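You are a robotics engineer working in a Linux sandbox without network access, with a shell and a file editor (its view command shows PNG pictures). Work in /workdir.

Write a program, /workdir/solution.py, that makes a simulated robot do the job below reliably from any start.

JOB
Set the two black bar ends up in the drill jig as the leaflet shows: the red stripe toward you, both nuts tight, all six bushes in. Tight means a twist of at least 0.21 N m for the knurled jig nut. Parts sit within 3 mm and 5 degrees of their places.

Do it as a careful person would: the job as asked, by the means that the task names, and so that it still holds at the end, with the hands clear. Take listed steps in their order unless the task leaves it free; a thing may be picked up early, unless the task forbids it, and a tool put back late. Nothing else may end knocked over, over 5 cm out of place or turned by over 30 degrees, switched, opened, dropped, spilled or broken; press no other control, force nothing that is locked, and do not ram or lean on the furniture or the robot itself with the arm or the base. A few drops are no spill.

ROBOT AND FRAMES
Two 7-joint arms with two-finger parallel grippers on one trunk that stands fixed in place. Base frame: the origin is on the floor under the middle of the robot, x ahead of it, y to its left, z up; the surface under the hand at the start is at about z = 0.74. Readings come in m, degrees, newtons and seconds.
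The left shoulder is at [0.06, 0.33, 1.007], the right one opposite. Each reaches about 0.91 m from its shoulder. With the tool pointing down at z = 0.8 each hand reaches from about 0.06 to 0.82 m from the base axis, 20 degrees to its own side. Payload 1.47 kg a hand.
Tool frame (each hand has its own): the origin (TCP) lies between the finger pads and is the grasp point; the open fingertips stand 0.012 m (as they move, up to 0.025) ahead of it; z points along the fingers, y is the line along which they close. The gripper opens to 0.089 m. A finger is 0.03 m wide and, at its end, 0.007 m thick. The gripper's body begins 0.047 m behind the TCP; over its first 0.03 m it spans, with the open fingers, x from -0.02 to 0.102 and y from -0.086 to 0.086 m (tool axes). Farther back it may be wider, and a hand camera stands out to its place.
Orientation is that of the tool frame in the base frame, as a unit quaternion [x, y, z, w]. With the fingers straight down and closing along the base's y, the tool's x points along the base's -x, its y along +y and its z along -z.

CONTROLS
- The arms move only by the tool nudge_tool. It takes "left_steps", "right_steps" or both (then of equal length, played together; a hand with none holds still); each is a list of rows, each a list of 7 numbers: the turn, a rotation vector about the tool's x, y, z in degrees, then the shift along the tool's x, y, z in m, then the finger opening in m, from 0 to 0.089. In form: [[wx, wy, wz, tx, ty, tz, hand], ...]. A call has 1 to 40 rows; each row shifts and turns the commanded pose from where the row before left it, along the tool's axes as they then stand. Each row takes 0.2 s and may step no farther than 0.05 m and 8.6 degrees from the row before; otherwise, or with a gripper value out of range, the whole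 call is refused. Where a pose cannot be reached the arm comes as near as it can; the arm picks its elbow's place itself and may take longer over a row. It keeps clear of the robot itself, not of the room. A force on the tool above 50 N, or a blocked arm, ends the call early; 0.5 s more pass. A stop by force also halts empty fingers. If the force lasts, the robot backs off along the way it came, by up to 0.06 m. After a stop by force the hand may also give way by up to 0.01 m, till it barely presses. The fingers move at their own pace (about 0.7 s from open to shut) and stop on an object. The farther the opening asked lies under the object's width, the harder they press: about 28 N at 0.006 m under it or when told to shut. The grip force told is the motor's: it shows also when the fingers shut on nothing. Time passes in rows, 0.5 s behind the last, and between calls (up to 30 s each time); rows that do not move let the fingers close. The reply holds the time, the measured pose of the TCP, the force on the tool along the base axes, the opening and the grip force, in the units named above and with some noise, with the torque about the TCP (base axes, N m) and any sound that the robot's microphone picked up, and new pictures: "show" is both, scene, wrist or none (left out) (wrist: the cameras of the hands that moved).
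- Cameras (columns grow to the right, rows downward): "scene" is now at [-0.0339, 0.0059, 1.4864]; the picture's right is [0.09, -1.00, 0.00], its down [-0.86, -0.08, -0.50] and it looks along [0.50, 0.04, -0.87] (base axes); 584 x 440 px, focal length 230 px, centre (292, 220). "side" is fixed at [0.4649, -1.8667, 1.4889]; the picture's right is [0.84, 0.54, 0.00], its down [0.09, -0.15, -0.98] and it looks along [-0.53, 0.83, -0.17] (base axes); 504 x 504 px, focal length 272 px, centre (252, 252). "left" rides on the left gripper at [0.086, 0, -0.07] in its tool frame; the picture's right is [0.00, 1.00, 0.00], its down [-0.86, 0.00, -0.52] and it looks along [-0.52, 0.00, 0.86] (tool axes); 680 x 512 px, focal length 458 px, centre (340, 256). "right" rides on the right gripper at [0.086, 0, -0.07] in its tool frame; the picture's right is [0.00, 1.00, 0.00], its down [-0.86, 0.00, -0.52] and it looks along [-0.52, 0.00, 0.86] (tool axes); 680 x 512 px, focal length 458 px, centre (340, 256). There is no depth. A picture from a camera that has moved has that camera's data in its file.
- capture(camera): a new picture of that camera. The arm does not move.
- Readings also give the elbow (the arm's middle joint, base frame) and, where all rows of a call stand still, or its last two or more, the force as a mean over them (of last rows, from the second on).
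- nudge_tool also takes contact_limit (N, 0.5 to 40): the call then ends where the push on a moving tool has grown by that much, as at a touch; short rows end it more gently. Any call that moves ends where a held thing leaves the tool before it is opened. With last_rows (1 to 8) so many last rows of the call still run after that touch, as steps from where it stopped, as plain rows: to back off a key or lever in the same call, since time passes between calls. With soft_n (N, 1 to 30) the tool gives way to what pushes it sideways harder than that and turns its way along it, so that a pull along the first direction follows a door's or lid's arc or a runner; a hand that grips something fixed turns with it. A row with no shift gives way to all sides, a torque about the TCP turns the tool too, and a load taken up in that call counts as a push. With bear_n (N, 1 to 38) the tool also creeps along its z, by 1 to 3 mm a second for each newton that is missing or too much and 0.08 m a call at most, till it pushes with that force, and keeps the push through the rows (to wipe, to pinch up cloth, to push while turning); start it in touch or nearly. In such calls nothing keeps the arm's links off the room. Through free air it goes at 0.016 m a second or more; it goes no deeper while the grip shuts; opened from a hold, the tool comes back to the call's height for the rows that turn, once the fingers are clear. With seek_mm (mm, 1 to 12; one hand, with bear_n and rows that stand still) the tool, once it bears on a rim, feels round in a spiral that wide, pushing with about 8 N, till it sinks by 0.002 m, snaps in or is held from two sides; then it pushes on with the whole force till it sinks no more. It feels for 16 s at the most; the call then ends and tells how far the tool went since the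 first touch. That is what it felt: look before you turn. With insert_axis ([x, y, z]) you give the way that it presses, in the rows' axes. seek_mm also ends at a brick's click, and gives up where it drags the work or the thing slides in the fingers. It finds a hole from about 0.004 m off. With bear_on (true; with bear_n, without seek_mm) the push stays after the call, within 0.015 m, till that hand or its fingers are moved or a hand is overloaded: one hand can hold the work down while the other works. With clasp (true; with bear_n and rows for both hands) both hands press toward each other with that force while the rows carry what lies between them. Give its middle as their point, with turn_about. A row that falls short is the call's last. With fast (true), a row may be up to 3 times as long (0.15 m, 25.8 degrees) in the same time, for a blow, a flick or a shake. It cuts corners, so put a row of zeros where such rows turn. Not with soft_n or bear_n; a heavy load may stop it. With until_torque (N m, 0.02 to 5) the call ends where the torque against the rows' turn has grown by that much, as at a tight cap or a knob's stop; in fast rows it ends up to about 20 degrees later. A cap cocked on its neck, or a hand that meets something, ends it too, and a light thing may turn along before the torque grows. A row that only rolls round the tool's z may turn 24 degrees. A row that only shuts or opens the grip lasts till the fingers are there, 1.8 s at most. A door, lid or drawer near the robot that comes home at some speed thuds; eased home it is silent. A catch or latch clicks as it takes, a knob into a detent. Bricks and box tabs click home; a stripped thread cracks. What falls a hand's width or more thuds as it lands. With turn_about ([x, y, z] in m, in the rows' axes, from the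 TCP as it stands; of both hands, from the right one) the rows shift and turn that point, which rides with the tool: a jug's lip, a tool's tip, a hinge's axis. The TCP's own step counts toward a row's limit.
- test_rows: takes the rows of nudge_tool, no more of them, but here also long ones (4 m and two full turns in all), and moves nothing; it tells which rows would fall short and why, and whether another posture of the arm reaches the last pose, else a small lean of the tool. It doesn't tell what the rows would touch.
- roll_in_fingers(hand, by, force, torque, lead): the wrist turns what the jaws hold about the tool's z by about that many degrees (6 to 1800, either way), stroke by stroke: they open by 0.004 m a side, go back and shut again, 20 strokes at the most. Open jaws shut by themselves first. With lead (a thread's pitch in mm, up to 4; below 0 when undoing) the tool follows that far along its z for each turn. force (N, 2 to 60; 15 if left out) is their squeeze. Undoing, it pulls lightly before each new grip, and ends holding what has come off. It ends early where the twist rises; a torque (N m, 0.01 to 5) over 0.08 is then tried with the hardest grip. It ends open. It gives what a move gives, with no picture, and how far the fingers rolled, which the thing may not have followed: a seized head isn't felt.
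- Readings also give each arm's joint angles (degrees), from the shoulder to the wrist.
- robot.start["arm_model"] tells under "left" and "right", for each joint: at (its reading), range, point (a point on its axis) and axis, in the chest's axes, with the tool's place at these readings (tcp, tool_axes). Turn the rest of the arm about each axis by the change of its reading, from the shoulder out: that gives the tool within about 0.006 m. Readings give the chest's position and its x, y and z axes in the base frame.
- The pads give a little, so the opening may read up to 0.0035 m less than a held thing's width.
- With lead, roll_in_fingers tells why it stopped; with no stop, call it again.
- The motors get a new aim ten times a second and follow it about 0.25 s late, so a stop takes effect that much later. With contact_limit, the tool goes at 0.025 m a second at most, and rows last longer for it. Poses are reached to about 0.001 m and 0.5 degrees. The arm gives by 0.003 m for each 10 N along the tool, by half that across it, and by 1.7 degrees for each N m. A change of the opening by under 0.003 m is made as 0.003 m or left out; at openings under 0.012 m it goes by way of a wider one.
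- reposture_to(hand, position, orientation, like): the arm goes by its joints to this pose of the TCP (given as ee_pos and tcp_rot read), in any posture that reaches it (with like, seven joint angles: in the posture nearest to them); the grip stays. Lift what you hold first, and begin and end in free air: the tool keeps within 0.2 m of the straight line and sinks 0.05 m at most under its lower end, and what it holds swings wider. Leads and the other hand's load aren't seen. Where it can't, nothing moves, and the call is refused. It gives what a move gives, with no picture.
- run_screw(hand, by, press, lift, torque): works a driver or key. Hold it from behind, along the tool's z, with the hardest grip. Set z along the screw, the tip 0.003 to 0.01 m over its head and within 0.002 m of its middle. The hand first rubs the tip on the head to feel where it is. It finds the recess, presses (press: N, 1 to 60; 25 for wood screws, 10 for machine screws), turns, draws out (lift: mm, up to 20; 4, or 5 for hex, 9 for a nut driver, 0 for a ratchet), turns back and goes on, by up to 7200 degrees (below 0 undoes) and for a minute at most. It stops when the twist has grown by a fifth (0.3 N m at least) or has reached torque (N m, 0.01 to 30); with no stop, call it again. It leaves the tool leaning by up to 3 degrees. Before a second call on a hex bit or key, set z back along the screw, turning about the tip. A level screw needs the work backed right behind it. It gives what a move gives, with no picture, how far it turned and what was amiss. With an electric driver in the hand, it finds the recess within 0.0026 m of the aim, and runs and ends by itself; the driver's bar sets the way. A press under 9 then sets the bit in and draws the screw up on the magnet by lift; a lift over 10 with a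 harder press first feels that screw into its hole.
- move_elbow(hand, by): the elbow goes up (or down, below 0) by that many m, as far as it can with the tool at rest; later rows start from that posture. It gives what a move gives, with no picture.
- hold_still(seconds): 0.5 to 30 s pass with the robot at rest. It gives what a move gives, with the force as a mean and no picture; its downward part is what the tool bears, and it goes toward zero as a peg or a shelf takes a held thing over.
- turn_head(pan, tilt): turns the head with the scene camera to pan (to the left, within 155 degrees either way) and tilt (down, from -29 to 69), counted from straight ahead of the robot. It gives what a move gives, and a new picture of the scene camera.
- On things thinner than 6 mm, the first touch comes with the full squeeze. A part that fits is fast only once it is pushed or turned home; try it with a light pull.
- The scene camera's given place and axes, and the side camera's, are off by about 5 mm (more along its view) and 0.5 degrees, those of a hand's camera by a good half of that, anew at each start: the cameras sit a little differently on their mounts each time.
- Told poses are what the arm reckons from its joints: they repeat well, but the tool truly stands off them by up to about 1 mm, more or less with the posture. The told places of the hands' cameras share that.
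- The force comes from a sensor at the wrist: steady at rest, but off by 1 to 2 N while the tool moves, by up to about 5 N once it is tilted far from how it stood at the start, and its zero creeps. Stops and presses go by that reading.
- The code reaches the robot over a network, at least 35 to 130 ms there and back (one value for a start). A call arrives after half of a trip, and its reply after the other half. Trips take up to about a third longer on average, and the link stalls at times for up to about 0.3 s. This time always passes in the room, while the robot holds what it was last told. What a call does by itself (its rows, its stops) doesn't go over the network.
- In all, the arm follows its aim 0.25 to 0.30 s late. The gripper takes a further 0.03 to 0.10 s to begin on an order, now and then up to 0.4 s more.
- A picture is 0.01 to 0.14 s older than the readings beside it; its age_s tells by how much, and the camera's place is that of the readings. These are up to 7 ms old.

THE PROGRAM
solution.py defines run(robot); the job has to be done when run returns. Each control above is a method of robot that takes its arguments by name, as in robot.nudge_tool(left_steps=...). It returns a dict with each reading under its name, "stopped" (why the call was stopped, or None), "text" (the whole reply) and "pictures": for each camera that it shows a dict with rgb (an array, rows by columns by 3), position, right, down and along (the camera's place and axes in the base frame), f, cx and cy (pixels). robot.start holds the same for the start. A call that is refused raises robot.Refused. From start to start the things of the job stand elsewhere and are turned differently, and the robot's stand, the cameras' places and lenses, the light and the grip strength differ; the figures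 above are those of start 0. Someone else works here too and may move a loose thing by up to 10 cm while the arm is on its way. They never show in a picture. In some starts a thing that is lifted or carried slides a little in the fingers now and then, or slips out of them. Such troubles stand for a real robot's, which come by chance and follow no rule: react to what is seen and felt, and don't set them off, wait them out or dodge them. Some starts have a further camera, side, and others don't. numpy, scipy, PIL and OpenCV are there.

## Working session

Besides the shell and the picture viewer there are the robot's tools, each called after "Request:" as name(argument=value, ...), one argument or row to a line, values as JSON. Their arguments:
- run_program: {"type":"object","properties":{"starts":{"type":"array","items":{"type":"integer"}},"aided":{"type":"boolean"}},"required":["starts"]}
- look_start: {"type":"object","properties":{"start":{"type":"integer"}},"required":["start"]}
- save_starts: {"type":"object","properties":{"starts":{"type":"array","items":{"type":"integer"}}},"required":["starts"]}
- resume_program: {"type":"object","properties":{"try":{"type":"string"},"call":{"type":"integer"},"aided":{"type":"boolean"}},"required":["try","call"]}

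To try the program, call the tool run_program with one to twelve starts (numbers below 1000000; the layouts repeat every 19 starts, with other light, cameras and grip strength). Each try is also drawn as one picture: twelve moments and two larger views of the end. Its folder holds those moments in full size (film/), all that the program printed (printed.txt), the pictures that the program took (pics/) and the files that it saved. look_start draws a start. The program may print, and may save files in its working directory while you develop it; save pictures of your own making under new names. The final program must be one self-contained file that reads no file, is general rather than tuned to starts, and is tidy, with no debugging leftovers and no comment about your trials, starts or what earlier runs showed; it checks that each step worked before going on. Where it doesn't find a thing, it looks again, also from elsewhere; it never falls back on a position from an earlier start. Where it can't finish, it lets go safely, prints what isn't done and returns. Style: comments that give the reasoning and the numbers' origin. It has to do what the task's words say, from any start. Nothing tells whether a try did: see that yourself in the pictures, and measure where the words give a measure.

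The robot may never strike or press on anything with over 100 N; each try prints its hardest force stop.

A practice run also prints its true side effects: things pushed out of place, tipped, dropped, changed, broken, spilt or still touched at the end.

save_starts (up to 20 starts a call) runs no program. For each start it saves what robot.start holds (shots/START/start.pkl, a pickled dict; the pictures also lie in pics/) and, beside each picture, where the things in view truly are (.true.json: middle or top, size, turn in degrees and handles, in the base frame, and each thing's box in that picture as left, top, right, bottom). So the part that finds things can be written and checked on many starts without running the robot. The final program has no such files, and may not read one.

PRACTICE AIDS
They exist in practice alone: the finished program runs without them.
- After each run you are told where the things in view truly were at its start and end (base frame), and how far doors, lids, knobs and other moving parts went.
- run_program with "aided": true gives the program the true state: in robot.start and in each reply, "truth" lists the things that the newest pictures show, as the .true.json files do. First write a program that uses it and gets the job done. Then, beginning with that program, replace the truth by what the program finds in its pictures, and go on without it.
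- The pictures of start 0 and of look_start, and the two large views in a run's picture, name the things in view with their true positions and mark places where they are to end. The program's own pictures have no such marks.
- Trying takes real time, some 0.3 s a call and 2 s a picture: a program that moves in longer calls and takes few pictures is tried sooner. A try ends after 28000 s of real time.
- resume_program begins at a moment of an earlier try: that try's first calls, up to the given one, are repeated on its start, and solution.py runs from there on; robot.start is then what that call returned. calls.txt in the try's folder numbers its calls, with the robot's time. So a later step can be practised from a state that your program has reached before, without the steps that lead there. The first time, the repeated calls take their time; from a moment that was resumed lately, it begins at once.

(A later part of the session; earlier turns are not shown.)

Request:
run_program(
  starts=[110,118,119,120,121,122,123,124,125,126,127,128],
)

```text
start 110: the program ran to its end; ended at 1229 s after 528 calls; force stops 0; side effects: none; picture: runs/038_start110/film.png
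truly, at the start (base frame, m): jig bridge plate middle [0.447, 0.073, 0.746], turned -91.0 degrees; jig spigot middle [0.349, 0.244, 0.77], turned -92.0 degrees; jig saddle middle [0.53, 0.268, 0.754], turned 102.0 degrees; black bar end middle [0.552, 0.347, 0.763], turned -170.0 degrees; jig sleeve middle [0.687, 0.128, 0.757], turned -57.0 degrees; thick washer middle [0.351, 0.299, 0.772], turned -92.0 degrees; large drill bush middle [0.346, 0.114, 0.762], turned -92.0 degrees; middle drill bush middle [0.347, 0.154, 0.762], turned -92.0 degrees; small drill bush middle [0.348, 0.194, 0.762], turned -92.0 degrees; jig spigot middle [0.341, -0.056, 0.77], turned -92.0 degrees; jig saddle middle [0.379, -0.222, 0.754], turned -2.0 degrees; black bar end middle [0.476, -0.152, 0.763], turned 7.0 degrees; jig sleeve middle [0.443, -0.096, 0.757], turned 27.0 degrees; thick washer middle [0.339, -0.111, 0.772], turned -92.0 degrees; large drill bush middle [0.344, 0.074, 0.762], turned -92.0 degrees; middle drill bush middle [0.343, 0.034, 0.762], turned -92.0 degrees
truly, at the end (base frame, m): jig bridge plate middle [0.572, 0.06, 0.801], turned -90.0 degrees; jig spigot middle [0.52, 0.095, 0.768], turned -167.0 degrees; jig saddle middle [0.572, 0.095, 0.766], turned 90.0 degrees; black bar end middle [0.576, 0.095, 0.794], turned 0.0 degrees; thick washer middle [0.572, 0.142, 0.809], turned -106.0 degrees; large drill bush middle [0.555, 0.095, 0.807], turned -135.0 degrees; middle drill bush middle [0.572, 0.095, 0.807], turned -134.0 degrees; small drill bush middle [0.59, 0.095, 0.807], turned -135.0 degrees; jig spigot middle [0.52, 0.025, 0.768], turned -60.0 degrees; jig saddle middle [0.572, 0.025, 0.766], turned 90.0 degrees; black bar end middle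 [0.576, 0.025, 0.794], turned 0.0 degrees; jig sleeve middle [0.572, -0.022, 0.777], turned 56.0 degrees; thick washer middle [0.572, -0.022, 0.809], turned -75.0 degrees; large drill bush middle [0.555, 0.025, 0.807], turned -135.0 degrees; middle drill bush middle [0.573, 0.025, 0.807], turned -134.0 degrees; small drill bush middle [0.591, 0.025, 0.807], turned -135.0 degrees

start 118: the program ran to its end; ended at 1216 s after 520 calls; force stops 0; side effects: none; picture: runs/038_start118/film.png
truly, at the start (base frame, m): jig bridge plate middle [0.341, 0.104, 0.746], turned -94.0 degrees; jig spigot middle [0.264, 0.228, 0.77], turned -90.0 degrees; jig saddle middle [0.572, 0.175, 0.754], turned 58.0 degrees; black bar end middle [0.515, 0.37, 0.763], turned 13.0 degrees; jig sleeve middle [0.568, 0.12, 0.757], turned 14.0 degrees; thick washer middle [0.263, 0.283, 0.772], turned -90.0 degrees; large drill bush middle [0.265, 0.098, 0.762], turned -90.0 degrees; middle drill bush middle [0.264, 0.138, 0.762], turned -90.0 degrees; small drill bush middle [0.264, 0.178, 0.762], turned -90.0 degrees; jig spigot middle [0.266, -0.072, 0.77], turned -90.0 degrees; jig saddle middle [0.567, 0.008, 0.754], turned -103.0 degrees; black bar end middle [0.402, -0.106, 0.763], turned -167.0 degrees; jig sleeve middle [0.445, -0.036, 0.757], turned 135.0 degrees; large drill bush middle [0.265, 0.058, 0.762], turned -90.0 degrees; middle drill bush middle [0.265, 0.018, 0.762], turned -90.0 degrees; small drill bush middle [0.266, -0.022, 0.762], turned -90.0 degrees
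truly, at the end (base frame, m): jig bridge plate middle [0.472, 0.11, 0.801], turned -90.0 degrees; jig spigot middle [0.42, 0.145, 0.768], turned -121.0 degrees; jig saddle middle [0.472, 0.145, 0.766], turned 90.0 degrees; black bar end middle [0.476, 0.145, 0.794], turned 0.0 degrees; thick washer middle [0.472, 0.192, 0.809], turned -105.0 degrees; large drill bush middle [0.454, 0.145, 0.807], turned -135.0 degrees; middle drill bush middle [0.472, 0.145, 0.807], turned -45.0 degrees; small drill bush middle [0.49, 0.145, 0.807], turned -45.0 degrees; jig spigot middle [0.42, 0.075, 0.768], turned -60.0 degrees; jig saddle middle [0.472, 0.075, 0.766], turned -90.0 degrees; black bar end middle [0.476, 0.076, 0.794], turned 0.0 degrees; jig sleeve middle [0.472, 0.028, 0.777], turned 150.0 degrees; thick washer middle [0.472, 0.028, 0.809], turned -90.0 degrees; large drill bush middle [0.455, 0.075, 0.807], turned -45.0 degrees; middle drill bush middle [0.473, 0.075, 0.807], turned -45.0 degrees; small drill bush middle [0.491, 0.075, 0.807], turned -45.0 degrees

start 119: the program ran to its end; ended at 1385 s after 570 calls; force stops 0; side effects: none; picture: runs/038_start119/film.png
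truly, at the start (base frame, m): jig bridge plate middle [0.341, 0.123, 0.746], turned -92.0 degrees; jig spigot middle [0.261, 0.19, 0.77], turned -93.0 degrees; jig saddle middle [0.327, -0.016, 0.754], turned -9.0 degrees; black bar end middle [0.376, 0.368, 0.763], turned -65.0 degrees; jig sleeve middle [0.471, 0.209, 0.757], turned 116.0 degrees; thick washer middle [0.264, 0.245, 0.772], turned -93.0 degrees; large drill bush middle [0.256, 0.06, 0.762], turned -93.0 degrees; jig spigot middle [0.248, -0.11, 0.77], turned -93.0 degrees; jig saddle middle [0.595, 0.02, 0.754], turned -57.0 degrees; black bar end middle [0.492, -0.163, 0.763], turned -142.0 degrees; jig sleeve middle [0.291, -0.229, 0.757], turned 84.0 degrees; thick washer middle [0.246, -0.165, 0.772], turned -93.0 degrees; large drill bush middle [0.254, 0.02, 0.762], turned -93.0 degrees; knurled jig nut middle [0.504, 0.295, 0.748], turned 97.0 degrees; knurled jig nut middle [0.341, -0.076, 0.748], turned 113.0 degrees; wooden spindle middle [0.34, -0.29, 0.776], turned -90.0 degrees
truly, at the end (base frame, m): jig bridge plate middle [0.341, 0.123, 0.746], turned -92.0 degrees; jig spigot middle [0.42, 0.095, 0.768], turned -60.0 degrees; jig saddle middle [0.472, 0.025, 0.766], turned 90.0 degrees; black bar end middle [0.476, 0.095, 0.794], turned 0.0 degrees; jig sleeve middle [0.472, 0.142, 0.777], turned 153.0 degrees; thick washer middle [0.264, 0.245, 0.772], turned -93.0 degrees; large drill bush middle [0.256, 0.06, 0.762], turned -93.0 degrees; middle drill bush middle [0.257, 0.1, 0.762], turned -93.0 degrees; small drill bush middle [0.259, 0.14, 0.762], turned -93.0 degrees; jig spigot middle [0.42, 0.025, 0.768], turned -90.0 degrees; jig saddle middle [0.472, 0.095,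 0.766], turned -90.0 degrees; black bar end middle [0.476, 0.025, 0.794], turned 0.0 degrees; jig sleeve middle [0.291, -0.267, 0.75], turned -179.0 degrees; thick washer middle [0.246, -0.165, 0.772], turned -93.0 degrees; large drill bush middle [0.254, 0.02, 0.762], turned -93.0 degrees; middle drill bush middle [0.252, -0.02, 0.762], turned -93.0 degrees
Trying to put in the right saddle: the saddle isn't where it was.
Trying to put in the right sleeve: the sleeve has left the fingers.
Trying to put in the right sleeve: the sleeve has left the fingers.
Trying to put in the right sleeve: none is to be seen.
Trying to put in the right sleeve: none is to be seen.
Trying to put in the right sleeve: none is to be seen.
Trying to put in the right sleeve: none is to be seen.
Trying to put in the right sleeve: none is to be seen.
Trying to put in the right sleeve: none is to be seen.
Trying to put in the right sleeve: none is to be seen.
Trying to put in the right sleeve: none is to be seen.
Trying to put in the right sleeve: none is to be seen.
Trying to put in the right sleeve: none is to be seen.
Trying to put in the right sleeve: none is to be seen.
Trying to put in the right sleeve: none is to be seen.
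Trying to put in the right sleeve: none is to be seen.
Giving up, since there is no way to put in the right sleeve.  Not done: put in the right sleeve; put in the bridge plate; put in the left washer; put in the right washer; put in the left nut; put in the right nut; tighten the left nut; tighten the right nut; tighten the left nut; put in the left small bush; put in the right small bush; put in the left middle bush; put in the right middle bush; put in the left large bush; put in the right large bush.

start 120: the program ran to its end; ended at 1362 s after 582 calls; force stops 0; side effects: none; picture: runs/038_start120/film.png
truly, at the start (base frame, m): jig bridge plate middle [0.445, 0.037, 0.746], turned -85.0 degrees; jig spigot middle [0.358, 0.181, 0.77], turned -91.0 degrees; jig saddle middle [0.472, 0.23, 0.754], turned 99.0 degrees; black bar end middle [0.497, 0.323, 0.763], turned -180.0 degrees; jig sleeve middle [0.521, 0.231, 0.757], turned 74.0 degrees; thick washer middle [0.359, 0.236, 0.772], turned -91.0 degrees; large drill bush middle [0.357, 0.051, 0.762], turned -91.0 degrees; middle drill bush middle [0.357, 0.091, 0.762], turned -91.0 degrees; small drill bush middle [0.358, 0.131, 0.762], turned -91.0 degrees; jig spigot middle [0.355, -0.119, 0.77], turned -91.0 degrees; jig saddle middle [0.672, 0.005, 0.754], turned 128.0 degrees; black bar end middle [0.521, -0.18, 0.763], turned -154.0 degrees; jig sleeve middle [0.334, -0.256, 0.757], turned -31.0 degrees; thick washer middle [0.354, -0.174, 0.772], turned -91.0 degrees; large drill bush middle [0.356, 0.011, 0.762], turned -91.0 degrees; middle drill bush middle [0.356, -0.029, 0.762], turned -91.0 degrees
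truly, at the end (base frame, m): jig bridge plate middle [0.573, 0.061, 0.801], turned -90.0 degrees; jig spigot middle [0.52, 0.095, 0.768], turned -120.0 degrees; jig saddle middle [0.572, 0.095, 0.766], turned 90.0 degrees; black bar end middle [0.576, 0.095, 0.794], turned 0.0 degrees; jig sleeve middle [0.572, 0.142, 0.777], turned 127.0 degrees; thick washer middle [0.572, 0.142, 0.809], turned -120.0 degrees; large drill bush middle [0.554, 0.096, 0.807], turned -135.0 degrees; middle drill bush middle [0.573, 0.096, 0.807], turned -45.0 degrees; small drill bush middle [0.591, 0.096, 0.807], turned -135.0 degrees; jig spigot middle [0.52, 0.025, 0.768], turned -56.0 degrees; jig saddle middle [0.572, 0.025, 0.766], turned 90.0 degrees; black bar end middle [0.576, 0.025, 0.794], turned 0.0 degrees; jig sleeve middle [0.572, -0.022, 0.777], turned 20.0 degrees; thick washer middle [0.572, -0.022, 0.809], turned -60.0 degrees; large drill bush middle [0.555, 0.026, 0.807], turned -135.0 degrees; middle drill bush middle [0.573, 0.026, 0.807], turned -135.0 degrees
Trying to put in the right spigot: the spigot has left the fingers.
Trying to put in the bridge plate: the bridge plate has left the fingers.

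start 121: the program ran to its end; ended at 1208 s after 527 calls; force stops 0; side effects: none; picture: runs/038_start121/film.png
truly, at the start (base frame, m): jig bridge plate middle [0.336, 0.1, 0.746], turned -94.0 degrees; black bar end middle [0.467, 0.355, 0.763], turned -71.0 degrees; jig sleeve middle [0.591, 0.096, 0.757], turned -49.0 degrees; jig saddle middle [0.312, -0.209, 0.754], turned 87.0 degrees; black bar end middle [0.534, -0.186, 0.763], turned 6.0 degrees; jig sleeve middle [0.545, 0.244, 0.757], turned -163.0 degrees; knurled jig nut middle [0.567, -0.044, 0.748], turned -175.0 degrees; wooden spindle middle [0.34, -0.29, 0.776], turned -90.0 degrees; jig parts block middle [0.244, 0.05, 0.757], turned -91.0 degrees; stripped bar end middle [0.486, -0.284, 0.761], turned -180.0 degrees; wooden spindle middle [0.34, -0.355, 0.776], turned -90.0 degrees; jig leaflet middle [0.756, 0.096, 0.873], turned -79.0 degrees; stripped bar end middle [0.486, -0.35, 0.761], turned -180.0 degrees
truly, at the end (base frame, m): jig bridge plate middle [0.472, 0.061, 0.801], turned -90.0 degrees; jig spigot middle [0.42, 0.095, 0.768], turned -105.0 degrees; black bar end middle [0.476, 0.095, 0.794], turned 0.0 degrees; jig sleeve middle [0.473, -0.022, 0.777], turned -108.0 degrees; thick washer middle [0.472, 0.142, 0.809], turned -104.0 degrees; jig spigot middle [0.42, 0.025, 0.768], turned -90.0 degrees; jig saddle middle [0.472, 0.025, 0.766], turned 90.0 degrees; black bar end middle [0.476, 0.025, 0.794], turned 0.0 degrees; knurled jig nut middle [0.472, 0.142, 0.82], turned 97.0 degrees; knurled jig nut middle [0.472, -0.022, 0.82], turned -159.0 degrees; wooden spindle middle [0.34, -0.355, 0.776], turned -90.0 degrees; masking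 plug middle [0.265, -0.461, 0.758], turned -90.0 degrees; wooden spindle middle [0.34, -0.29, 0.776], turned -90.0 degrees; masking cap middle [0.265, -0.38, 0.748], turned -90.0 degrees; masking collar middle [0.34, -0.431, 0.744], turned -90.0 degrees; masking collar middle [0.34, -0.497, 0.744], turned -90.0 degrees
Trying to put in the left nut: the nut isn't where it was.

start 122: the program ran to its end; ended at 1851 s after 751 calls; force stops 0; side effects: none; picture: runs/038_start122/film.png
truly, at the start (base frame, m): jig bridge plate middle [0.43, 0.196, 0.746], turned -97.0 degrees; jig spigot middle [0.355, 0.292, 0.77], turned -91.0 degrees; jig saddle middle [0.461, 0.367, 0.754], turned -132.0 degrees; black bar end middle [0.508, 0.486, 0.763], turned -143.0 degrees; jig sleeve middle [0.549, 0.389, 0.757], turned -42.0 degrees; thick washer middle [0.356, 0.347, 0.772], turned -91.0 degrees; large drill bush middle [0.352, 0.162, 0.762], turned -91.0 degrees; middle drill bush middle [0.353, 0.202, 0.762], turned -91.0 degrees; small drill bush middle [0.354, 0.242, 0.762], turned -91.0 degrees; jig spigot middle [0.349, -0.008, 0.77], turned -91.0 degrees; jig saddle middle [0.655, 0.006, 0.754], turned -140.0 degrees; black bar end middle [0.54, -0.094, 0.763], turned -15.0 degrees; jig sleeve middle [0.415, -0.025, 0.757], turned -100.0 degrees; large drill bush middle [0.352, 0.122, 0.762], turned -91.0 degrees; middle drill bush middle [0.351, 0.082, 0.762], turned -91.0 degrees; small drill bush middle [0.35, 0.042, 0.762], turned -91.0 degrees
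truly, at the end (base frame, m): jig bridge plate middle [0.572, 0.16, 0.801], turned -90.0 degrees; jig spigot middle [0.52, 0.195, 0.768], turned -121.0 degrees; jig saddle middle [0.572, 0.195, 0.766], turned -90.0 degrees; black bar end middle [0.576, 0.195, 0.794], turned 0.0 degrees; jig sleeve middle [0.572, 0.242, 0.777], turned 12.0 degrees; thick washer middle [0.572, 0.243, 0.809], turned -105.0 degrees; large drill bush middle [0.554, 0.125, 0.807], turned -138.0 degrees; middle drill bush middle [0.572, 0.195, 0.807], turned -45.0 degrees; jig spigot middle [0.52, 0.125, 0.768], turned -59.0 degrees; jig saddle middle [0.572, 0.126, 0.766], turned -90.0 degrees; black bar end middle [0.576, 0.126, 0.794], turned 0.0 degrees; jig sleeve middle [0.572, 0.078, 0.777], turned -63.0 degrees; thick washer middle [0.572, 0.078, 0.809], turned -75.0 degrees; large drill bush middle [0.554, 0.195, 0.807], turned -135.0 degrees; middle drill bush middle [0.572, 0.126, 0.807], turned -45.0 degrees; small drill bush middle [0.59, 0.125, 0.807], turned -55.0 degrees
Trying to put in the right saddle: the saddle has left the fingers.
Trying to put in the left bar end: the bar end isn't to be seen in its place.
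Trying to put in the left large bush: the large bush has left the fingers.
Trying to put in the right large bush: the left arm was stopped on its way: stopped (left hand): the arm was blocked; the commanded pose is now the measured one.
Trying to put in the right large bush: the left arm was stopped on its way: stopped (left hand): the arm was blocked; the commanded pose is now the measured one.

start 123: the program ran to its end; ended at 1519 s after 614 calls; force stops 0; side effects: none; picture: runs/038_start123/film.png
truly, at the start (base frame, m): jig bridge plate middle [0.383, 0.095, 0.746], turned -94.0 degrees; jig saddle middle [0.519, 0.307, 0.754], turned -19.0 degrees; black bar end middle [0.371, 0.309, 0.763], turned -102.0 degrees; jig sleeve middle [0.54, -0.016, 0.757], turned -177.0 degrees; jig spigot middle [0.303, -0.069, 0.77], turned -88.0 degrees; jig saddle middle [0.615, 0.104, 0.754], turned -30.0 degrees; black bar end middle [0.407, -0.107, 0.763], turned 123.0 degrees; jig sleeve middle [0.308, -0.198, 0.757], turned 151.0 degrees; thick washer middle [0.305, -0.124, 0.772], turned -88.0 degrees; knurled jig nut middle [0.502, 0.424, 0.748], turned 14.0 degrees; knurled jig nut middle [0.548, -0.074, 0.748], turned -92.0 degrees; jig parts block middle [0.297, 0.08, 0.757], turned -88.0 degrees; wooden spindle middle [0.39, -0.24, 0.776], turned -90.0 degrees; wooden spindle middle [0.39, -0.305, 0.776], turned -90.0 degrees; masking cap middle [0.315, -0.264, 0.748], turned -90.0 degrees; jig leaflet middle [0.784, 0.226, 0.873], turned -83.0 degrees
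truly, at the end (base frame, m): jig bridge plate middle [0.522, 0.11, 0.801], turned -90.0 degrees; jig spigot middle [0.47, 0.145, 0.768], turned -121.0 degrees; jig saddle middle [0.522, 0.145, 0.766], turned -90.0 degrees; black bar end middle [0.525, 0.145, 0.794], turned 0.0 degrees; thick washer middle [0.522, 0.192, 0.809], turned -106.0 degrees; large drill bush middle [0.504, 0.145, 0.807], turned -134.0 degrees; middle drill bush middle [0.522, 0.145, 0.807], turned -44.0 degrees; small drill bush middle [0.54, 0.145, 0.807], turned -45.0 degrees; jig spigot middle [0.47, 0.075, 0.768], turned -124.0 degrees; jig saddle middle [0.522, 0.075, 0.766], turned -90.0 degrees; black bar end middle [0.526, 0.075, 0.794], turned 0.0 degrees; jig sleeve middle [0.522, 0.027, 0.777], turned -178.0 degrees; thick washer middle [0.522, 0.028, 0.809], turned -60.0 degrees; large drill bush middle [0.504, 0.075, 0.807], turned -45.0 degrees; middle drill bush middle [0.522, 0.075, 0.807], turned -45.0 degrees; small drill bush middle [0.54, 0.075, 0.807], turned -45.0 degrees
Trying to put in the right spigot: the spigot isn't in the fingers as it was, or something is in its way.
Trying to put in the right spigot: the spigot isn't where it was.
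Trying to put in the right spigot: the spigot has left the fingers.

start 124: the program ran to its end; ended at 1219 s after 506 calls; force stops 0; side effects: none; picture: runs/038_start124/film.png
truly, at the start (base frame, m): jig bridge plate middle [0.404, 0.43, 0.746], turned -98.0 degrees; jig spigot middle [0.343, 0.233, 0.77], turned -92.0 degrees; jig saddle middle [0.563, 0.296, 0.754], turned -119.0 degrees; black bar end middle [0.505, 0.43, 0.763], turned -73.0 degrees; jig sleeve middle [0.423, 0.255, 0.757], turned -44.0 degrees; thick washer middle [0.345, 0.288, 0.772], turned -92.0 degrees; large drill bush middle [0.339, 0.103, 0.762], turned -92.0 degrees; middle drill bush middle [0.341, 0.143, 0.762], turned -92.0 degrees; small drill bush middle [0.342, 0.183, 0.762], turned -92.0 degrees; jig saddle middle [0.538, -0.025, 0.754], turned 66.0 degrees; black bar end middle [0.525, -0.12, 0.763], turned -23.0 degrees; jig sleeve middle [0.394, 0.134, 0.757], turned -73.0 degrees; knurled jig nut middle [0.6, -0.017, 0.748], turned 147.0 degrees; knurled jig nut middle [0.622, 0.206, 0.748], turned -170.0 degrees; jig parts block middle [0.339, 0.083, 0.757], turned -92.0 degrees; wooden spindle middle [0.39, -0.24, 0.776], turned -90.0 degrees
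truly, at the end (base frame, m): jig bridge plate middle [0.521, 0.11, 0.801], turned -90.0 degrees; jig spigot middle [0.47, 0.145, 0.768], turned -120.0 degrees; jig saddle middle [0.522, 0.145, 0.766], turned -90.0 degrees; black bar end middle [0.526, 0.145, 0.794], turned 0.0 degrees; large drill bush middle [0.503, 0.145, 0.807], turned -134.0 degrees; middle drill bush middle [0.522, 0.145, 0.807], turned -45.0 degrees; small drill bush middle [0.54, 0.145, 0.807], turned -45.0 degrees; jig spigot middle [0.47, 0.075, 0.768], turned -74.0 degrees; jig saddle middle [0.522, 0.075, 0.766], turned 90.0 degrees; black bar end middle [0.526, 0.075, 0.794], turned 0.0 degrees; jig sleeve middle [0.522, 0.028, 0.777], turned -66.0 degrees; thick washer middle [0.522, 0.028, 0.809], turned -75.0 degrees; large drill bush middle [0.504, 0.075, 0.807], turned -45.0 degrees; middle drill bush middle [0.522, 0.075, 0.807], turned -45.0 degrees; small drill bush middle [0.539, 0.075, 0.807], turned -45.0 degrees; knurled jig nut middle [0.522, 0.028, 0.82], turned 152.0 degrees
Trying to put in the left sleeve: the sleeve isn't where it was.

start 125: the program ran to its end; ended at 1249 s after 528 calls; force stops 0; side effects: none; picture: runs/038_start125/film.png
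truly, at the start (base frame, m): jig bridge plate middle [0.421, 0.103, 0.746], turned -93.0 degrees; jig spigot middle [0.336, 0.252, 0.77], turned -90.0 degrees; jig saddle middle [0.537, 0.214, 0.754], turned 46.0 degrees; black bar end middle [0.486, 0.318, 0.763], turned 164.0 degrees; jig sleeve middle [0.648, 0.199, 0.757], turned -133.0 degrees; thick washer middle [0.336, 0.307, 0.772], turned -90.0 degrees; large drill bush middle [0.337, 0.122, 0.762], turned -90.0 degrees; middle drill bush middle [0.337, 0.162, 0.762], turned -90.0 degrees; small drill bush middle [0.336, 0.202, 0.762], turned -90.0 degrees; jig spigot middle [0.338, -0.048, 0.77], turned -90.0 degrees; jig saddle middle [0.68, 0.089, 0.754], turned -119.0 degrees; black bar end middle [0.521, -0.222, 0.763], turned -177.0 degrees; jig sleeve middle [0.665, -0.018, 0.757], turned -149.0 degrees; thick washer middle [0.338, -0.103, 0.772], turned -90.0 degrees; large drill bush middle [0.337, 0.082, 0.762], turned -90.0 degrees; middle drill bush middle [0.337, 0.042, 0.762], turned -90.0 degrees
truly, at the end (base frame, m): jig bridge plate middle [0.572, 0.06, 0.801], turned -90.0 degrees; jig spigot middle [0.52, 0.095, 0.768], turned -120.0 degrees; jig saddle middle [0.572, 0.095, 0.766], turned 90.0 degrees; black bar end middle [0.576, 0.095, 0.794], turned 0.0 degrees; thick washer middle [0.572, 0.142, 0.809], turned -105.0 degrees; large drill bush middle [0.555, 0.095, 0.807], turned -135.0 degrees; middle drill bush middle [0.573, 0.095, 0.807], turned -135.0 degrees; small drill bush middle [0.591, 0.095, 0.807], turned -135.0 degrees; jig spigot middle [0.52, 0.025, 0.768], turned -59.0 degrees; jig saddle middle [0.572, 0.025, 0.766], turned -90.0 degrees; black bar end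 middle [0.576, 0.025, 0.794], turned 0.0 degrees; jig sleeve middle [0.572, -0.021, 0.777], turned -144.0 degrees; thick washer middle [0.572, -0.021, 0.809], turned -75.0 degrees; large drill bush middle [0.554, 0.025, 0.807], turned -45.0 degrees; middle drill bush middle [0.573, 0.025, 0.807], turned -45.0 degrees; small drill bush middle [0.591, 0.025, 0.807], turned -45.0 degrees
Trying to put in the left bar end: the bar end isn't where it was.

start 126: the program ran to its end; ended at 1320 s after 552 calls; force stops 0; side effects: none; picture: runs/038_start126/film.png
truly, at the start (base frame, m): jig bridge plate middle [0.379, 0.159, 0.746], turned -96.0 degrees; jig spigot middle [0.301, 0.333, 0.77], turned -91.0 degrees; jig saddle middle [0.443, 0.308, 0.754], turned -89.0 degrees; black bar end middle [0.393, 0.447, 0.763], turned -113.0 degrees; jig sleeve middle [0.602, 0.155, 0.757], turned -104.0 degrees; thick washer middle [0.301, 0.388, 0.772], turned -91.0 degrees; large drill bush middle [0.299, 0.203, 0.762], turned -91.0 degrees; middle drill bush middle [0.3, 0.243, 0.762], turned -91.0 degrees; small drill bush middle [0.3, 0.283, 0.762], turned -91.0 degrees; jig spigot middle [0.297, 0.034, 0.77], turned -91.0 degrees; jig saddle middle [0.509, 0.002, 0.754], turned -42.0 degrees; black bar end middle [0.539, -0.077, 0.763], turned 164.0 degrees; jig sleeve middle [0.614, 0.079, 0.757], turned -156.0 degrees; large drill bush middle [0.299, 0.163, 0.762], turned -91.0 degrees; middle drill bush middle [0.298, 0.123, 0.762], turned -91.0 degrees; small drill bush middle [0.298, 0.083, 0.762], turned -91.0 degrees
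truly, at the end (base frame, m): jig bridge plate middle [0.522, 0.16, 0.801], turned -90.0 degrees; jig spigot middle [0.47, 0.195, 0.768], turned -165.0 degrees; jig saddle middle [0.522, 0.195, 0.766], turned -90.0 degrees; black bar end middle [0.526, 0.195, 0.794], turned 0.0 degrees; thick washer middle [0.522, 0.242, 0.809], turned -118.0 degrees; large drill bush middle [0.505, 0.196, 0.807], turned -136.0 degrees; middle drill bush middle [0.523, 0.196, 0.807], turned -45.0 degrees; small drill bush middle [0.54, 0.195, 0.807], turned -135.0 degrees; jig spigot middle [0.47, 0.125, 0.768], turned -60.0 degrees; jig saddle middle [0.522, 0.125, 0.766], turned -90.0 degrees; black bar end middle [0.526, 0.125, 0.794], turned 0.0 degrees; jig sleeve middle [0.522, 0.078, 0.777], turned -136.0 degrees; thick washer middle [0.522, 0.078, 0.809], turned -75.0 degrees; large drill bush middle [0.505, 0.125, 0.807], turned -45.0 degrees; middle drill bush middle [0.523, 0.126, 0.807], turned -45.0 degrees; small drill bush middle [0.541, 0.126, 0.807], turned -45.0 degrees
Trying to put in the right sleeve: the sleeve isn't where it was.

start 127: the program ran to its end; ended at 1478 s after 659 calls; force stops 0; side effects: none; picture: runs/038_start127/film.png
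truly, at the start (base frame, m): jig bridge plate middle [0.396, -0.01, 0.746], turned -82.0 degrees; jig spigot middle [0.31, 0.219, 0.77], turned -95.0 degrees; jig saddle middle [0.454, 0.206, 0.754], turned 171.0 degrees; black bar end middle [0.465, 0.327, 0.763], turned -121.0 degrees; jig sleeve middle [0.552, 0.262, 0.757], turned -85.0 degrees; thick washer middle [0.315, 0.274, 0.772], turned -95.0 degrees; jig spigot middle [0.287, -0.08, 0.77], turned -95.0 degrees; jig saddle middle [0.613, -0.083, 0.754], turned 131.0 degrees; black bar end middle [0.459, -0.204, 0.763], turned 14.0 degrees; jig sleeve middle [0.628, -0.198, 0.757], turned 108.0 degrees; thick washer middle [0.282, -0.135, 0.772], turned -95.0 degrees; knurled jig nut middle [0.623, 0.074, 0.748], turned -29.0 degrees; knurled jig nut middle [0.503, -0.107, 0.748], turned 42.0 degrees; jig parts block middle [0.298, 0.07, 0.757], turned -95.0 degrees; wooden spindle middle [0.39, -0.29, 0.776], turned -90.0 degrees; stripped bar end middle [0.536, -0.284, 0.761], turned -180.0 degrees
truly, at the end (base frame, m): jig bridge plate middle [0.522, 0.06, 0.801], turned -90.0 degrees; jig spigot middle [0.47, 0.095, 0.768], turned -135.0 degrees; jig saddle middle [0.522, 0.095, 0.766], turned 90.0 degrees; black bar end middle [0.525, 0.095, 0.794], turned 0.0 degrees; thick washer middle [0.522, 0.142, 0.809], turned -106.0 degrees; large drill bush middle [0.504, 0.094, 0.807], turned -135.0 degrees; middle drill bush middle [0.523, 0.095, 0.807], turned -135.0 degrees; small drill bush middle [0.54, 0.094, 0.807], turned -135.0 degrees; jig spigot middle [0.47, 0.025, 0.768], turned -72.0 degrees; jig saddle middle [0.522, 0.025, 0.766], turned 90.0 degrees; black bar end middle [0.526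, 0.025, 0.794], turned 0.0 degrees; jig sleeve middle [0.522, -0.022, 0.777], turned 134.0 degrees; thick washer middle [0.522, -0.022, 0.809], turned -90.0 degrees; large drill bush middle [0.504, 0.025, 0.807], turned -45.0 degrees; middle drill bush middle [0.522, 0.025, 0.807], turned -45.0 degrees; small drill bush middle [0.54, 0.025, 0.807], turned -45.0 degrees
Trying to put in the left sleeve: the sleeve has left the fingers.
Trying to put in the left sleeve: the sleeve has left the fingers.
Trying to tighten the left nut: the left hand was stopped: stopped in row 6 (left hand): the arm was blocked (forearm on something outside); the commanded pose is now the measured one.
Trying to tighten the left nut: the left hand was stopped: stopped in row 2 (left hand): the arm was blocked (forearm on something outside); the commanded pose is now the measured one.

start 128: the program ran to its end; ended at 1297 s after 546 calls; force stops 0; side effects: none; picture: runs/038_start128/film.png
truly, at the start (base frame, m): jig bridge plate middle [0.338, 0.189, 0.746], turned 83.0 degrees; jig spigot middle [0.242, 0.284, 0.77], turned -90.0 degrees; jig saddle middle [0.566, 0.196, 0.754], turned -85.0 degrees; black bar end middle [0.461, 0.391, 0.763], turned -8.0 degrees; jig sleeve middle [0.565, 0.329, 0.757], turned -24.0 degrees; thick washer middle [0.242, 0.339, 0.772], turned -90.0 degrees; jig spigot middle [0.243, -0.016, 0.77], turned -90.0 degrees; jig saddle middle [0.371, 0.019, 0.754], turned 21.0 degrees; black bar end middle [0.496, -0.062, 0.763], turned 7.0 degrees; jig sleeve middle [0.391, 0.331, 0.757], turned 2.0 degrees; thick washer middle [0.244, -0.071, 0.772], turned -90.0 degrees; knurled jig nut middle [0.256, 0.477, 0.748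], turned -44.0 degrees; knurled jig nut middle [0.579, 0.124, 0.748], turned -24.0 degrees; jig parts block middle [0.243, 0.134, 0.757], turned -90.0 degrees; wooden spindle middle [0.34, -0.19, 0.776], turned -90.0 degrees; stripped bar end middle [0.486, -0.184, 0.761], turned -180.0 degrees
truly, at the end (base frame, m): jig bridge plate middle [0.472, 0.161, 0.801], turned -90.0 degrees; jig spigot middle [0.42, 0.195, 0.768], turned -105.0 degrees; jig saddle middle [0.472, 0.195, 0.766], turned -90.0 degrees; black bar end middle [0.476, 0.195, 0.794], turned 0.0 degrees; jig sleeve middle [0.472, 0.078, 0.777], turned -46.0 degrees; thick washer middle [0.472, 0.242, 0.809], turned -90.0 degrees; large drill bush middle [0.454, 0.195, 0.807], turned -135.0 degrees; middle drill bush middle [0.472, 0.196, 0.807], turned -45.0 degrees; small drill bush middle [0.49, 0.196, 0.807], turned -135.0 degrees; jig spigot middle [0.42, 0.125, 0.768], turned -105.0 degrees; jig saddle middle [0.472, 0.125, 0.766], turned 90.0 degrees; black bar end middle [0.476, 0.125, 0.794], turned 0.0 degrees; thick washer middle [0.472, 0.078, 0.809], turned -60.0 degrees; large drill bush middle [0.454, 0.126, 0.807], turned -45.0 degrees; middle drill bush middle [0.472, 0.126, 0.807], turned -44.0 degrees; small drill bush middle [0.49, 0.125, 0.807], turned -45.0 degrees
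```

```bash
cd /workdir && export OPENBLAS_NUM_THREADS=1 && python3 t22.py 038_start119 | tr ' ' '\n' | tail -90 | tr '\n' ' '; echo; grep -n -i "block\|stopp" runs/038_start127/calls.txt | head; grep -n -i "block" runs/038_start122/calls.txt | head; head -5 runs/038_start127/calls.txt; cat src/p5_rig.py
```

```text
393l(474,142,880) 399l(470,301,1080) 401l(470,81,1080) 403l(470,-50,1080) 405l(470,200,1080) 407l(600,301,1080) 409l(600,80,1080) 411l(601,200,1080) 415l(473,143,880) 417l(473,143,880) 419l(473,142,880) 421l(474,142,880) 426l(470,301,1080) 428l(470,80,1080) 431l(470,-50,1080) 433l(470,200,1080) 435l(330,302,1080) 437l(330,80,1080) 439l(330,-50,1080) 441l(330,200,1080) 444l(473,143,881) 446l(473,143,880) 448l(473,142,880) 452l(473,143,880) 457l(470,302,1080) 459l(470,80,1080) 461l(471,-50,1080) 463l(470,200,1080) 466l(473,143,880) 468l(472,142,880) 471l(473,142,879) 474l(473,142,880) 479l(470,301,1080) 481l(470,80,1080) 483l(471,-50,1080) 485l(470,200,1080) 489l(473,142,880) 491l(473,142,880) 493l(472,142,880) 496l(473,142,880) 501l(470,302,1080) 503l(470,80,1080) 505l(471,-51,1080) 507l(470,200,1080) 509l(600,302,1080) 512l(600,80,1080) 514l(600,200,1080) 517l(473,142,881) 519l(473,142,880) 521l(473,141,880) 523l(473,141,880) 528l(470,301,1080) 531l(470,81,1080) 533l(471,-50,1080) 535l(470,200,1080) 537l(330,302,1080) 539l(330,80,1080) 541l(330,-50,1080) 543l(330,199,1080) 546l(473,143,880) 548l(473,143,880) 550l(473,142,880) 553l(474,142,880) 559l(471,301,1080) 561l(470,81,1080) 563l(470,-50,1080) 565l(470,200,1080) 568l(473,143,880) 570l(473,143,880) 572l(473,142,880) 575l(473,142,880) 581l(470,302,1080) 583l(470,81,1080) 585l(470,-49,1080) 587l(470,200,1080) 590l(474,143,880) 592l(473,143,880) 594l(473,142,880) 597l(474,142,880) 602l(470,302,1080) 604l(470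,80,1080) 606l(470,-50,1080) 609l(470,200,1080) 611l(601,302,1080) 613l(600,80,1081) 615l(600,199,1080) 618l(474,143,881) 620l(473,143,880) 622l(473,142,880) 625l(474,142,880) 
1 5.8 s reposture_to
2 6.7 s nudge_tool
3 9.1 s reposture_to
4 9.9 s nudge_tool
5 12.0 s reposture_to
# ---------------------------------------------------------------- the robot

OPEN = 0.089
CARRY = 0.91        # the TCP's height on the way: the longest part then clears the studs by 20 mm
OVER_ALL = JIG_TOP + (STUD_TOP + 8) * MM    # nothing on the bench but the leaflets is as tall
ELBOW = slice(1, 8)     # of the balls that enclose an arm, those from the upper arm to the forearm
STRAY = 20 * MM         # the arm places its elbow itself, up to so far from where it is asked to


def by_cost(postures, costs):
    """The postures that are of use, the best first."""
    return [postures[index] for index in np.argsort(costs) if np.isfinite(costs[index])]


class Room:
    """What the arms have to keep off: the wall on the left, and the leaflets."""

    def __init__(self, views):
        self.find_bench(views)
        self.leaflets = cKDTree(np.zeros((0, 3)))
        self.area = None

    def find_bench(self, views):
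        """Gives the cells of the map where the bare bench shows.  The wall stands 15 mm beyond its left edge."""
        bench = largest(grow(grow(chart(views, "bench", BENCH), -2), 2), "bench")
        self.edge = np.percentile(np.where(bench, MAP[..., 1], -1).max(1)[bench.any(1)], 90)
        self.wall = self.edge + 15 * MM
        return bench

    def survey(self, views):
        """Finds the part of the bench where things may lie, and the leaflets behind it."""
        bench = self.find_bench(views)
        # Its front edge doesn't show all along: the parts block may hide it, and
        # for up to a third of its length the floor before it has the same colour.
        wooden = bench | grow(grow(chart(views, "beech", BLOCK_TOP), -2), 2)
        front = np.percentile(np.where(wooden, MAP[..., 0], 9).min(0)[wooden.any(0)], 55)
        top = chart(views, "any", BENCH) & (MAP[..., 0] > front) & (MAP[..., 1] < self.edge - 0.005)
        # The leaflets are all that is over 60 mm wide behind the jig.
        jig = MAP[largest(chart(views, "green", JIG_TOP), "jig")].mean(0)
        covered = top & ~bench & (MAP[..., 0] > jig[0] + 0.085)
        wide = covered & grow(cv2.morphologyEx(covered.astype(np.uint8), cv2.MORPH_OPEN, np.ones((31, 31))), 6)
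        self.area = grow(top & ~np.maximum.accumulate(wide), -7)
        # They are 265 mm tall and lean back by 20 degrees.
        columns = np.flatnonzero(wide.any(0))[::2]
        foot = MAP[wide.argmax(0)[columns], columns] + UP * BENCH
        slope = np.outer(np.arange(0, 0.27, 0.005), (np.tan(np.radians(20)), 0, 1))
        self.leaflets = cKDTree((foot[:, None] + slope).reshape(-1, 3))

    def blank_leaflets(self, views):
        """The parts that are drawn on the leaflets look much like real ones, so those pixels don't count."""
        for view in views:
            pixels = view.project(self.leaflets.data)[0]
            columns, rows = pixels[view.inside(pixels, 0)].astype(int).T
            mask = np.zeros_like(view.clear)
            mask[rows, columns] = True
            view.clear &= ~grow(grow(mask, 12), -10)

    def gaps(self, centres, radii):
        """How far balls are from the wall and the leaflets."""
        near = self.leaflets.query(centres, distance_upper_bound=0.15)[0]
        return np.minimum(self.wall - centres[..., 1], near) - radii


class Hand:
    """One arm with its gripper and camera.  The two hands share the newest readings."""

    def __init__(self, robot, name, readings):
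        self.robot, self.name, self.readings = robot, name, readings
        self.arm, self.camera = Arm(robot.start, name), Camera()
        self.side = 1 if name == "left" else -1
        self.opening = OPEN             # as last asked for
        self.aim = self.tool            # the pose last asked for; rows start from there
        self.part = self.grip = None    # what it holds, and how
        self.room = self.other = None
        self.missed = []                # the poses to which it has found no way lately
        self.at_work = True             # if not, plans count on the other arm's making way
        # Out of the other arm's way: the left hand goes up, since the wall is beside it.
        self.berth = tool_pose(0.42, 0.30, 1.5, 180, 50) if name == "left" else tool_pose(0.30, -0.42, 1.15, 60)
        self.parked = self.arm.postures([self.berth])[0][:, 0]

    def read(self, what):
        return np.array(self.readings[f"{self.name}_{what}"])

    @property
    def tool(self):
        out = shifted(np.eye(4), self.read("ee_pos"))
        out[:3, :3] = Rotation.from_quat(self.read("tcp_rot")).as_matrix()
        return out

    frame = tool                        # as the base of what it holds

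    @property
    def angles(self):
        return np.radians(self.read("joint angles"))

    def call(self, control, **arguments):
        reply = getattr(self.robot, control)(**arguments)
        self.readings.update(reply)
        if self.part and not self.grip.fits(self.read("width")):
            part = self.part
            self.let_go(None)
            self.aim = self.tool
            raise Lost(f"the {part} has left the fingers")
        return reply

    def let_go(self, base):
        """Notes that what it held now rests on base."""
        self.part.pass_to(base)
        self.part = self.grip = None

    def nudge(self, rows, **options):
        rows = [[float(value) for value in (*row, self.opening)] for row in rows]
        return self.call("nudge_tool", **{f"{self.name}_steps": rows}, **options)

    def rows_to(self, goal, step):
        turn, shift = turn_between(self.aim, goal), goal[:3, 3] - self.aim[:3, 3]
        count = int(np.clip(np.ceil(max(np.linalg.norm(shift) / step, np.linalg.norm(turn) / 8)), 1, 40))
        turned = Rotation.from_rotvec(np.outer(np.arange(count) / count, turn), degrees=True)
        return [(*turn / count, *shift / count @ self.aim[:3, :3] @ axes) for axes in turned.as_matrix()]

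    def move(self, goal, step=0.025):
        """Goes straight to a pose through free air, by so much a row."""
        rows, self.aim = self.rows_to(goal, step), goal
        stopped = self.nudge(rows)["stopped"]
        if stopped:
            self.aim = self.tool
            raise Trouble(f"the {self.name} hand was stopped: {stopped}")

    def feel(self, goal, step, force):
        """Goes straight toward a pose till it meets so many N; tells whether it did."""
        way = unit(goal[:3, 3] - self.aim[:3, 3])
        rows, self.aim = self.rows_to(goal, step), goal
        touched = self.nudge(rows, contact_limit=force)["stopped"] is not None
        if touched:                     # the aim stays on its line, as far along as the tool got
            self.aim = shifted(goal, way * (way @ (self.tool[:3, 3] - goal[:3, 3])))
        return touched

    def wipe(self, shift, force):
        """Presses on what lies just below with so many N, and slides along."""
        self.nudge([*np.zeros((4, 6)), *self.rows_to(shifted(self.aim, shift), 3 * MM)], bear_n=force)
        self.aim = self.tool

    def settle(self, goal):
        """Goes to a pose, and takes out some of the up to 1 mm that the arm misses it by."""
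        self.move(goal, 3 * MM)
        for _ in range(3):
            miss = (self.tool[:3, 3] - goal[:3, 3]) * (1, 1, 0)
            if np.linalg.norm(miss) < 0.45 * MM:
                return
            self.aim = shifted(self.aim, 0.6 * miss)
            self.move(goal)

    def set_fingers(self, opening):
        self.opening = float(np.clip(opening, 0, OPEN))
        self.nudge(np.zeros((2, 6)))
        return float(self.read("width"))

    def view(self, reply):
        return View(reply["pictures"][self.name], self.camera, self.tool, float(self.read("width")))

    def look(self):
        """Takes a picture once the arm has come to rest."""
        return self.view(self.nudge(np.zeros((1, 6)), show="wrist"))

    # Longer ways are gone by the joints, since only so the elbow's place can be chosen.

    def balls(self, angles, opening=None):
        """The arm with the hand as it is and what it holds, or with the empty hand at some opening."""
        carried = hand_balls(opening or self.read("width"))
        if self.part and not opening:
            corners = apply(self.part.place, self.part.shape.corners)
            carried = np.vstack([carried, np.pad(corners, ((0, 0), (0, 1)))])
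        return self.arm.balls(angles, carried)

    def gaps(self, angles, opening=None):
        """For each posture, how far the arm is from the room and the other arm, and its lowest point."""
        centres, radii = self.balls(angles, opening)
        others, their_radii = self.other.balls(self.other.angles[None] if self.at_work else self.other.parked)
        apart = np.linalg.norm(centres[:, :, None] - others[0], axis=3) - their_radii
        gaps = np.minimum(self.room.gaps(centres, radii), apart.min(2) - radii - 0.02)
        # Under a leaning hand the wrist (balls 8 to 11) may come low; the rest of the arm stays over everything.
        heights = centres[..., 2] - radii
        gaps[:, :12] = np.minimum(gaps[:, :12], heights[:, :12] - np.repeat([OVER_ALL, BENCH + 0.05], [8, 4]))
        return gaps, heights.min(1)

    def rate(self, goals, opening):
        """The postures [goal, swivel] for the goals, and their costs (infinite: of no use)."""
        angles, good = self.arm.postures(goals)
        # Lower poses are reached by rows; by its joints the robot won't fold an elbow by over 165 degrees.
        good &= (angles[..., 3] < np.radians(165)) | (np.array(goals)[:, None, 2, 3] < CARRY - MM)
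        gaps = self.gaps(angles[good], opening)[0]
        limits = self.arm.limits
        spare = np.minimum(angles[good] - limits[:, 0], limits[:, 1] - angles[good]).min(1)
        least, elbow = gaps.min(1), gaps[:, ELBOW].min(1)
        cramped = np.exp(-least / 0.015) + np.exp(-elbow / 0.04) + np.exp(-spare / 0.2)
        costs = np.full(good.shape, np.inf)
        costs[good] = np.where((least > 0) & (elbow > STRAY), 4 * cramped + 0.5 * np.abs(angles[good][:, 2]), np.inf)
        return angles, costs

    def is_handy(self, goal):
        """Whether the arm has room at a pose close by, in much the same posture."""
        angles, costs = self.rate([goal], self.read("width"))
        change = np.abs(angles[0] - self.angles)
        nearest = change[:, 2].argmin()
        return np.isfinite(costs[0, nearest]) and change[nearest].max() < np.radians(45)

    def passable(self, stops):
        """Whether the way through some postures keeps 15 mm off everything and the elbow 25, or as its ends do."""
        stops = [self.angles, *stops]
        gaps, heights = self.gaps(np.vstack([np.linspace(a, b, 25) for a, b in zip(stops, stops[1:])]))
        return heights.min() > min(OVER_ALL, heights[0] - MM) and all(
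            least.min() > min(wanted, least[0] - 2 * MM, least[-1] - 2 * MM)
            for least, wanted in ((gaps.min(1), 15 * MM), (gaps[:, ELBOW].min(1), STRAY + 5 * MM)))

    def travel(self, goal, *later):
        """Goes to a pose, in a posture that also suits the poses that are to follow."""
        angles, costs = self.rate([goal, *later], self.read("width") + MM)
        costs = costs.max(0) + 0.2 * np.abs(angles[0] - self.angles)[:, :6].sum(1)
        for end in by_cost(angles[0], costs)[:3]:
            for stops in islice(filter(self.passable, self.routes(end)), 5):    # the robot may refuse some
                if all(self._reposture(stop) for stop in stops):
                    return
        self.missed.append(goal)
        raise OutOfReach(f"the {self.name} arm finds no clear way to {goal[:3, 3].round(3)}")

    def has_missed(self, goal):
        return any(distance(goal, other) < 0.02 and np.linalg.norm(turn_between(goal, other)) < 10
                   for other in self.missed)

    def routes(self, end):
        """Ways to a posture: straight, or over a high place where the wrist can roll freely; then with a lift too."""
        yield [end]
        hubs, costs = self.rate([tool_pose(0.38, self.side * 0.17, 1.05)], OPEN)
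        first, last = self.angles[6], end[6]
        detours = [[np.append(hub[:6], roll) for roll in rolls] for hub in by_cost(hubs[0], costs[0])
                   for rolls in ([(first + last) / 2], [first], [last], [first, last])]
        for up, down, stops in product(([], [self.arm.lifted(self.angles)]), ([], [self.arm.lifted(end)]),
                                       [*detours, []]):
            yield [*up, *stops, *down, end]

    def _reposture(self, angles):
        goal = self.arm.forward(angles[None])[0][0]
        try:
            stopped = self.call("reposture_to", hand=self.name, position=goal[:3, 3].tolist(),
                                orientation=Rotation.from_matrix(goal[:3, :3]).as_quat().tolist(),
                                like=np.degrees(angles).tolist())["stopped"]
        except self.robot.Refused:
            return False
        finally:
            self.aim = goal if distance(goal, self.tool) < 2 * MM else self.tool
        if stopped:
            raise Trouble(f"the {self.name} arm was stopped on its way: {stopped}")
        return True

    def park(self):
        self.travel(self.berth)
        self.at_work, self.other.at_work = False, True
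```

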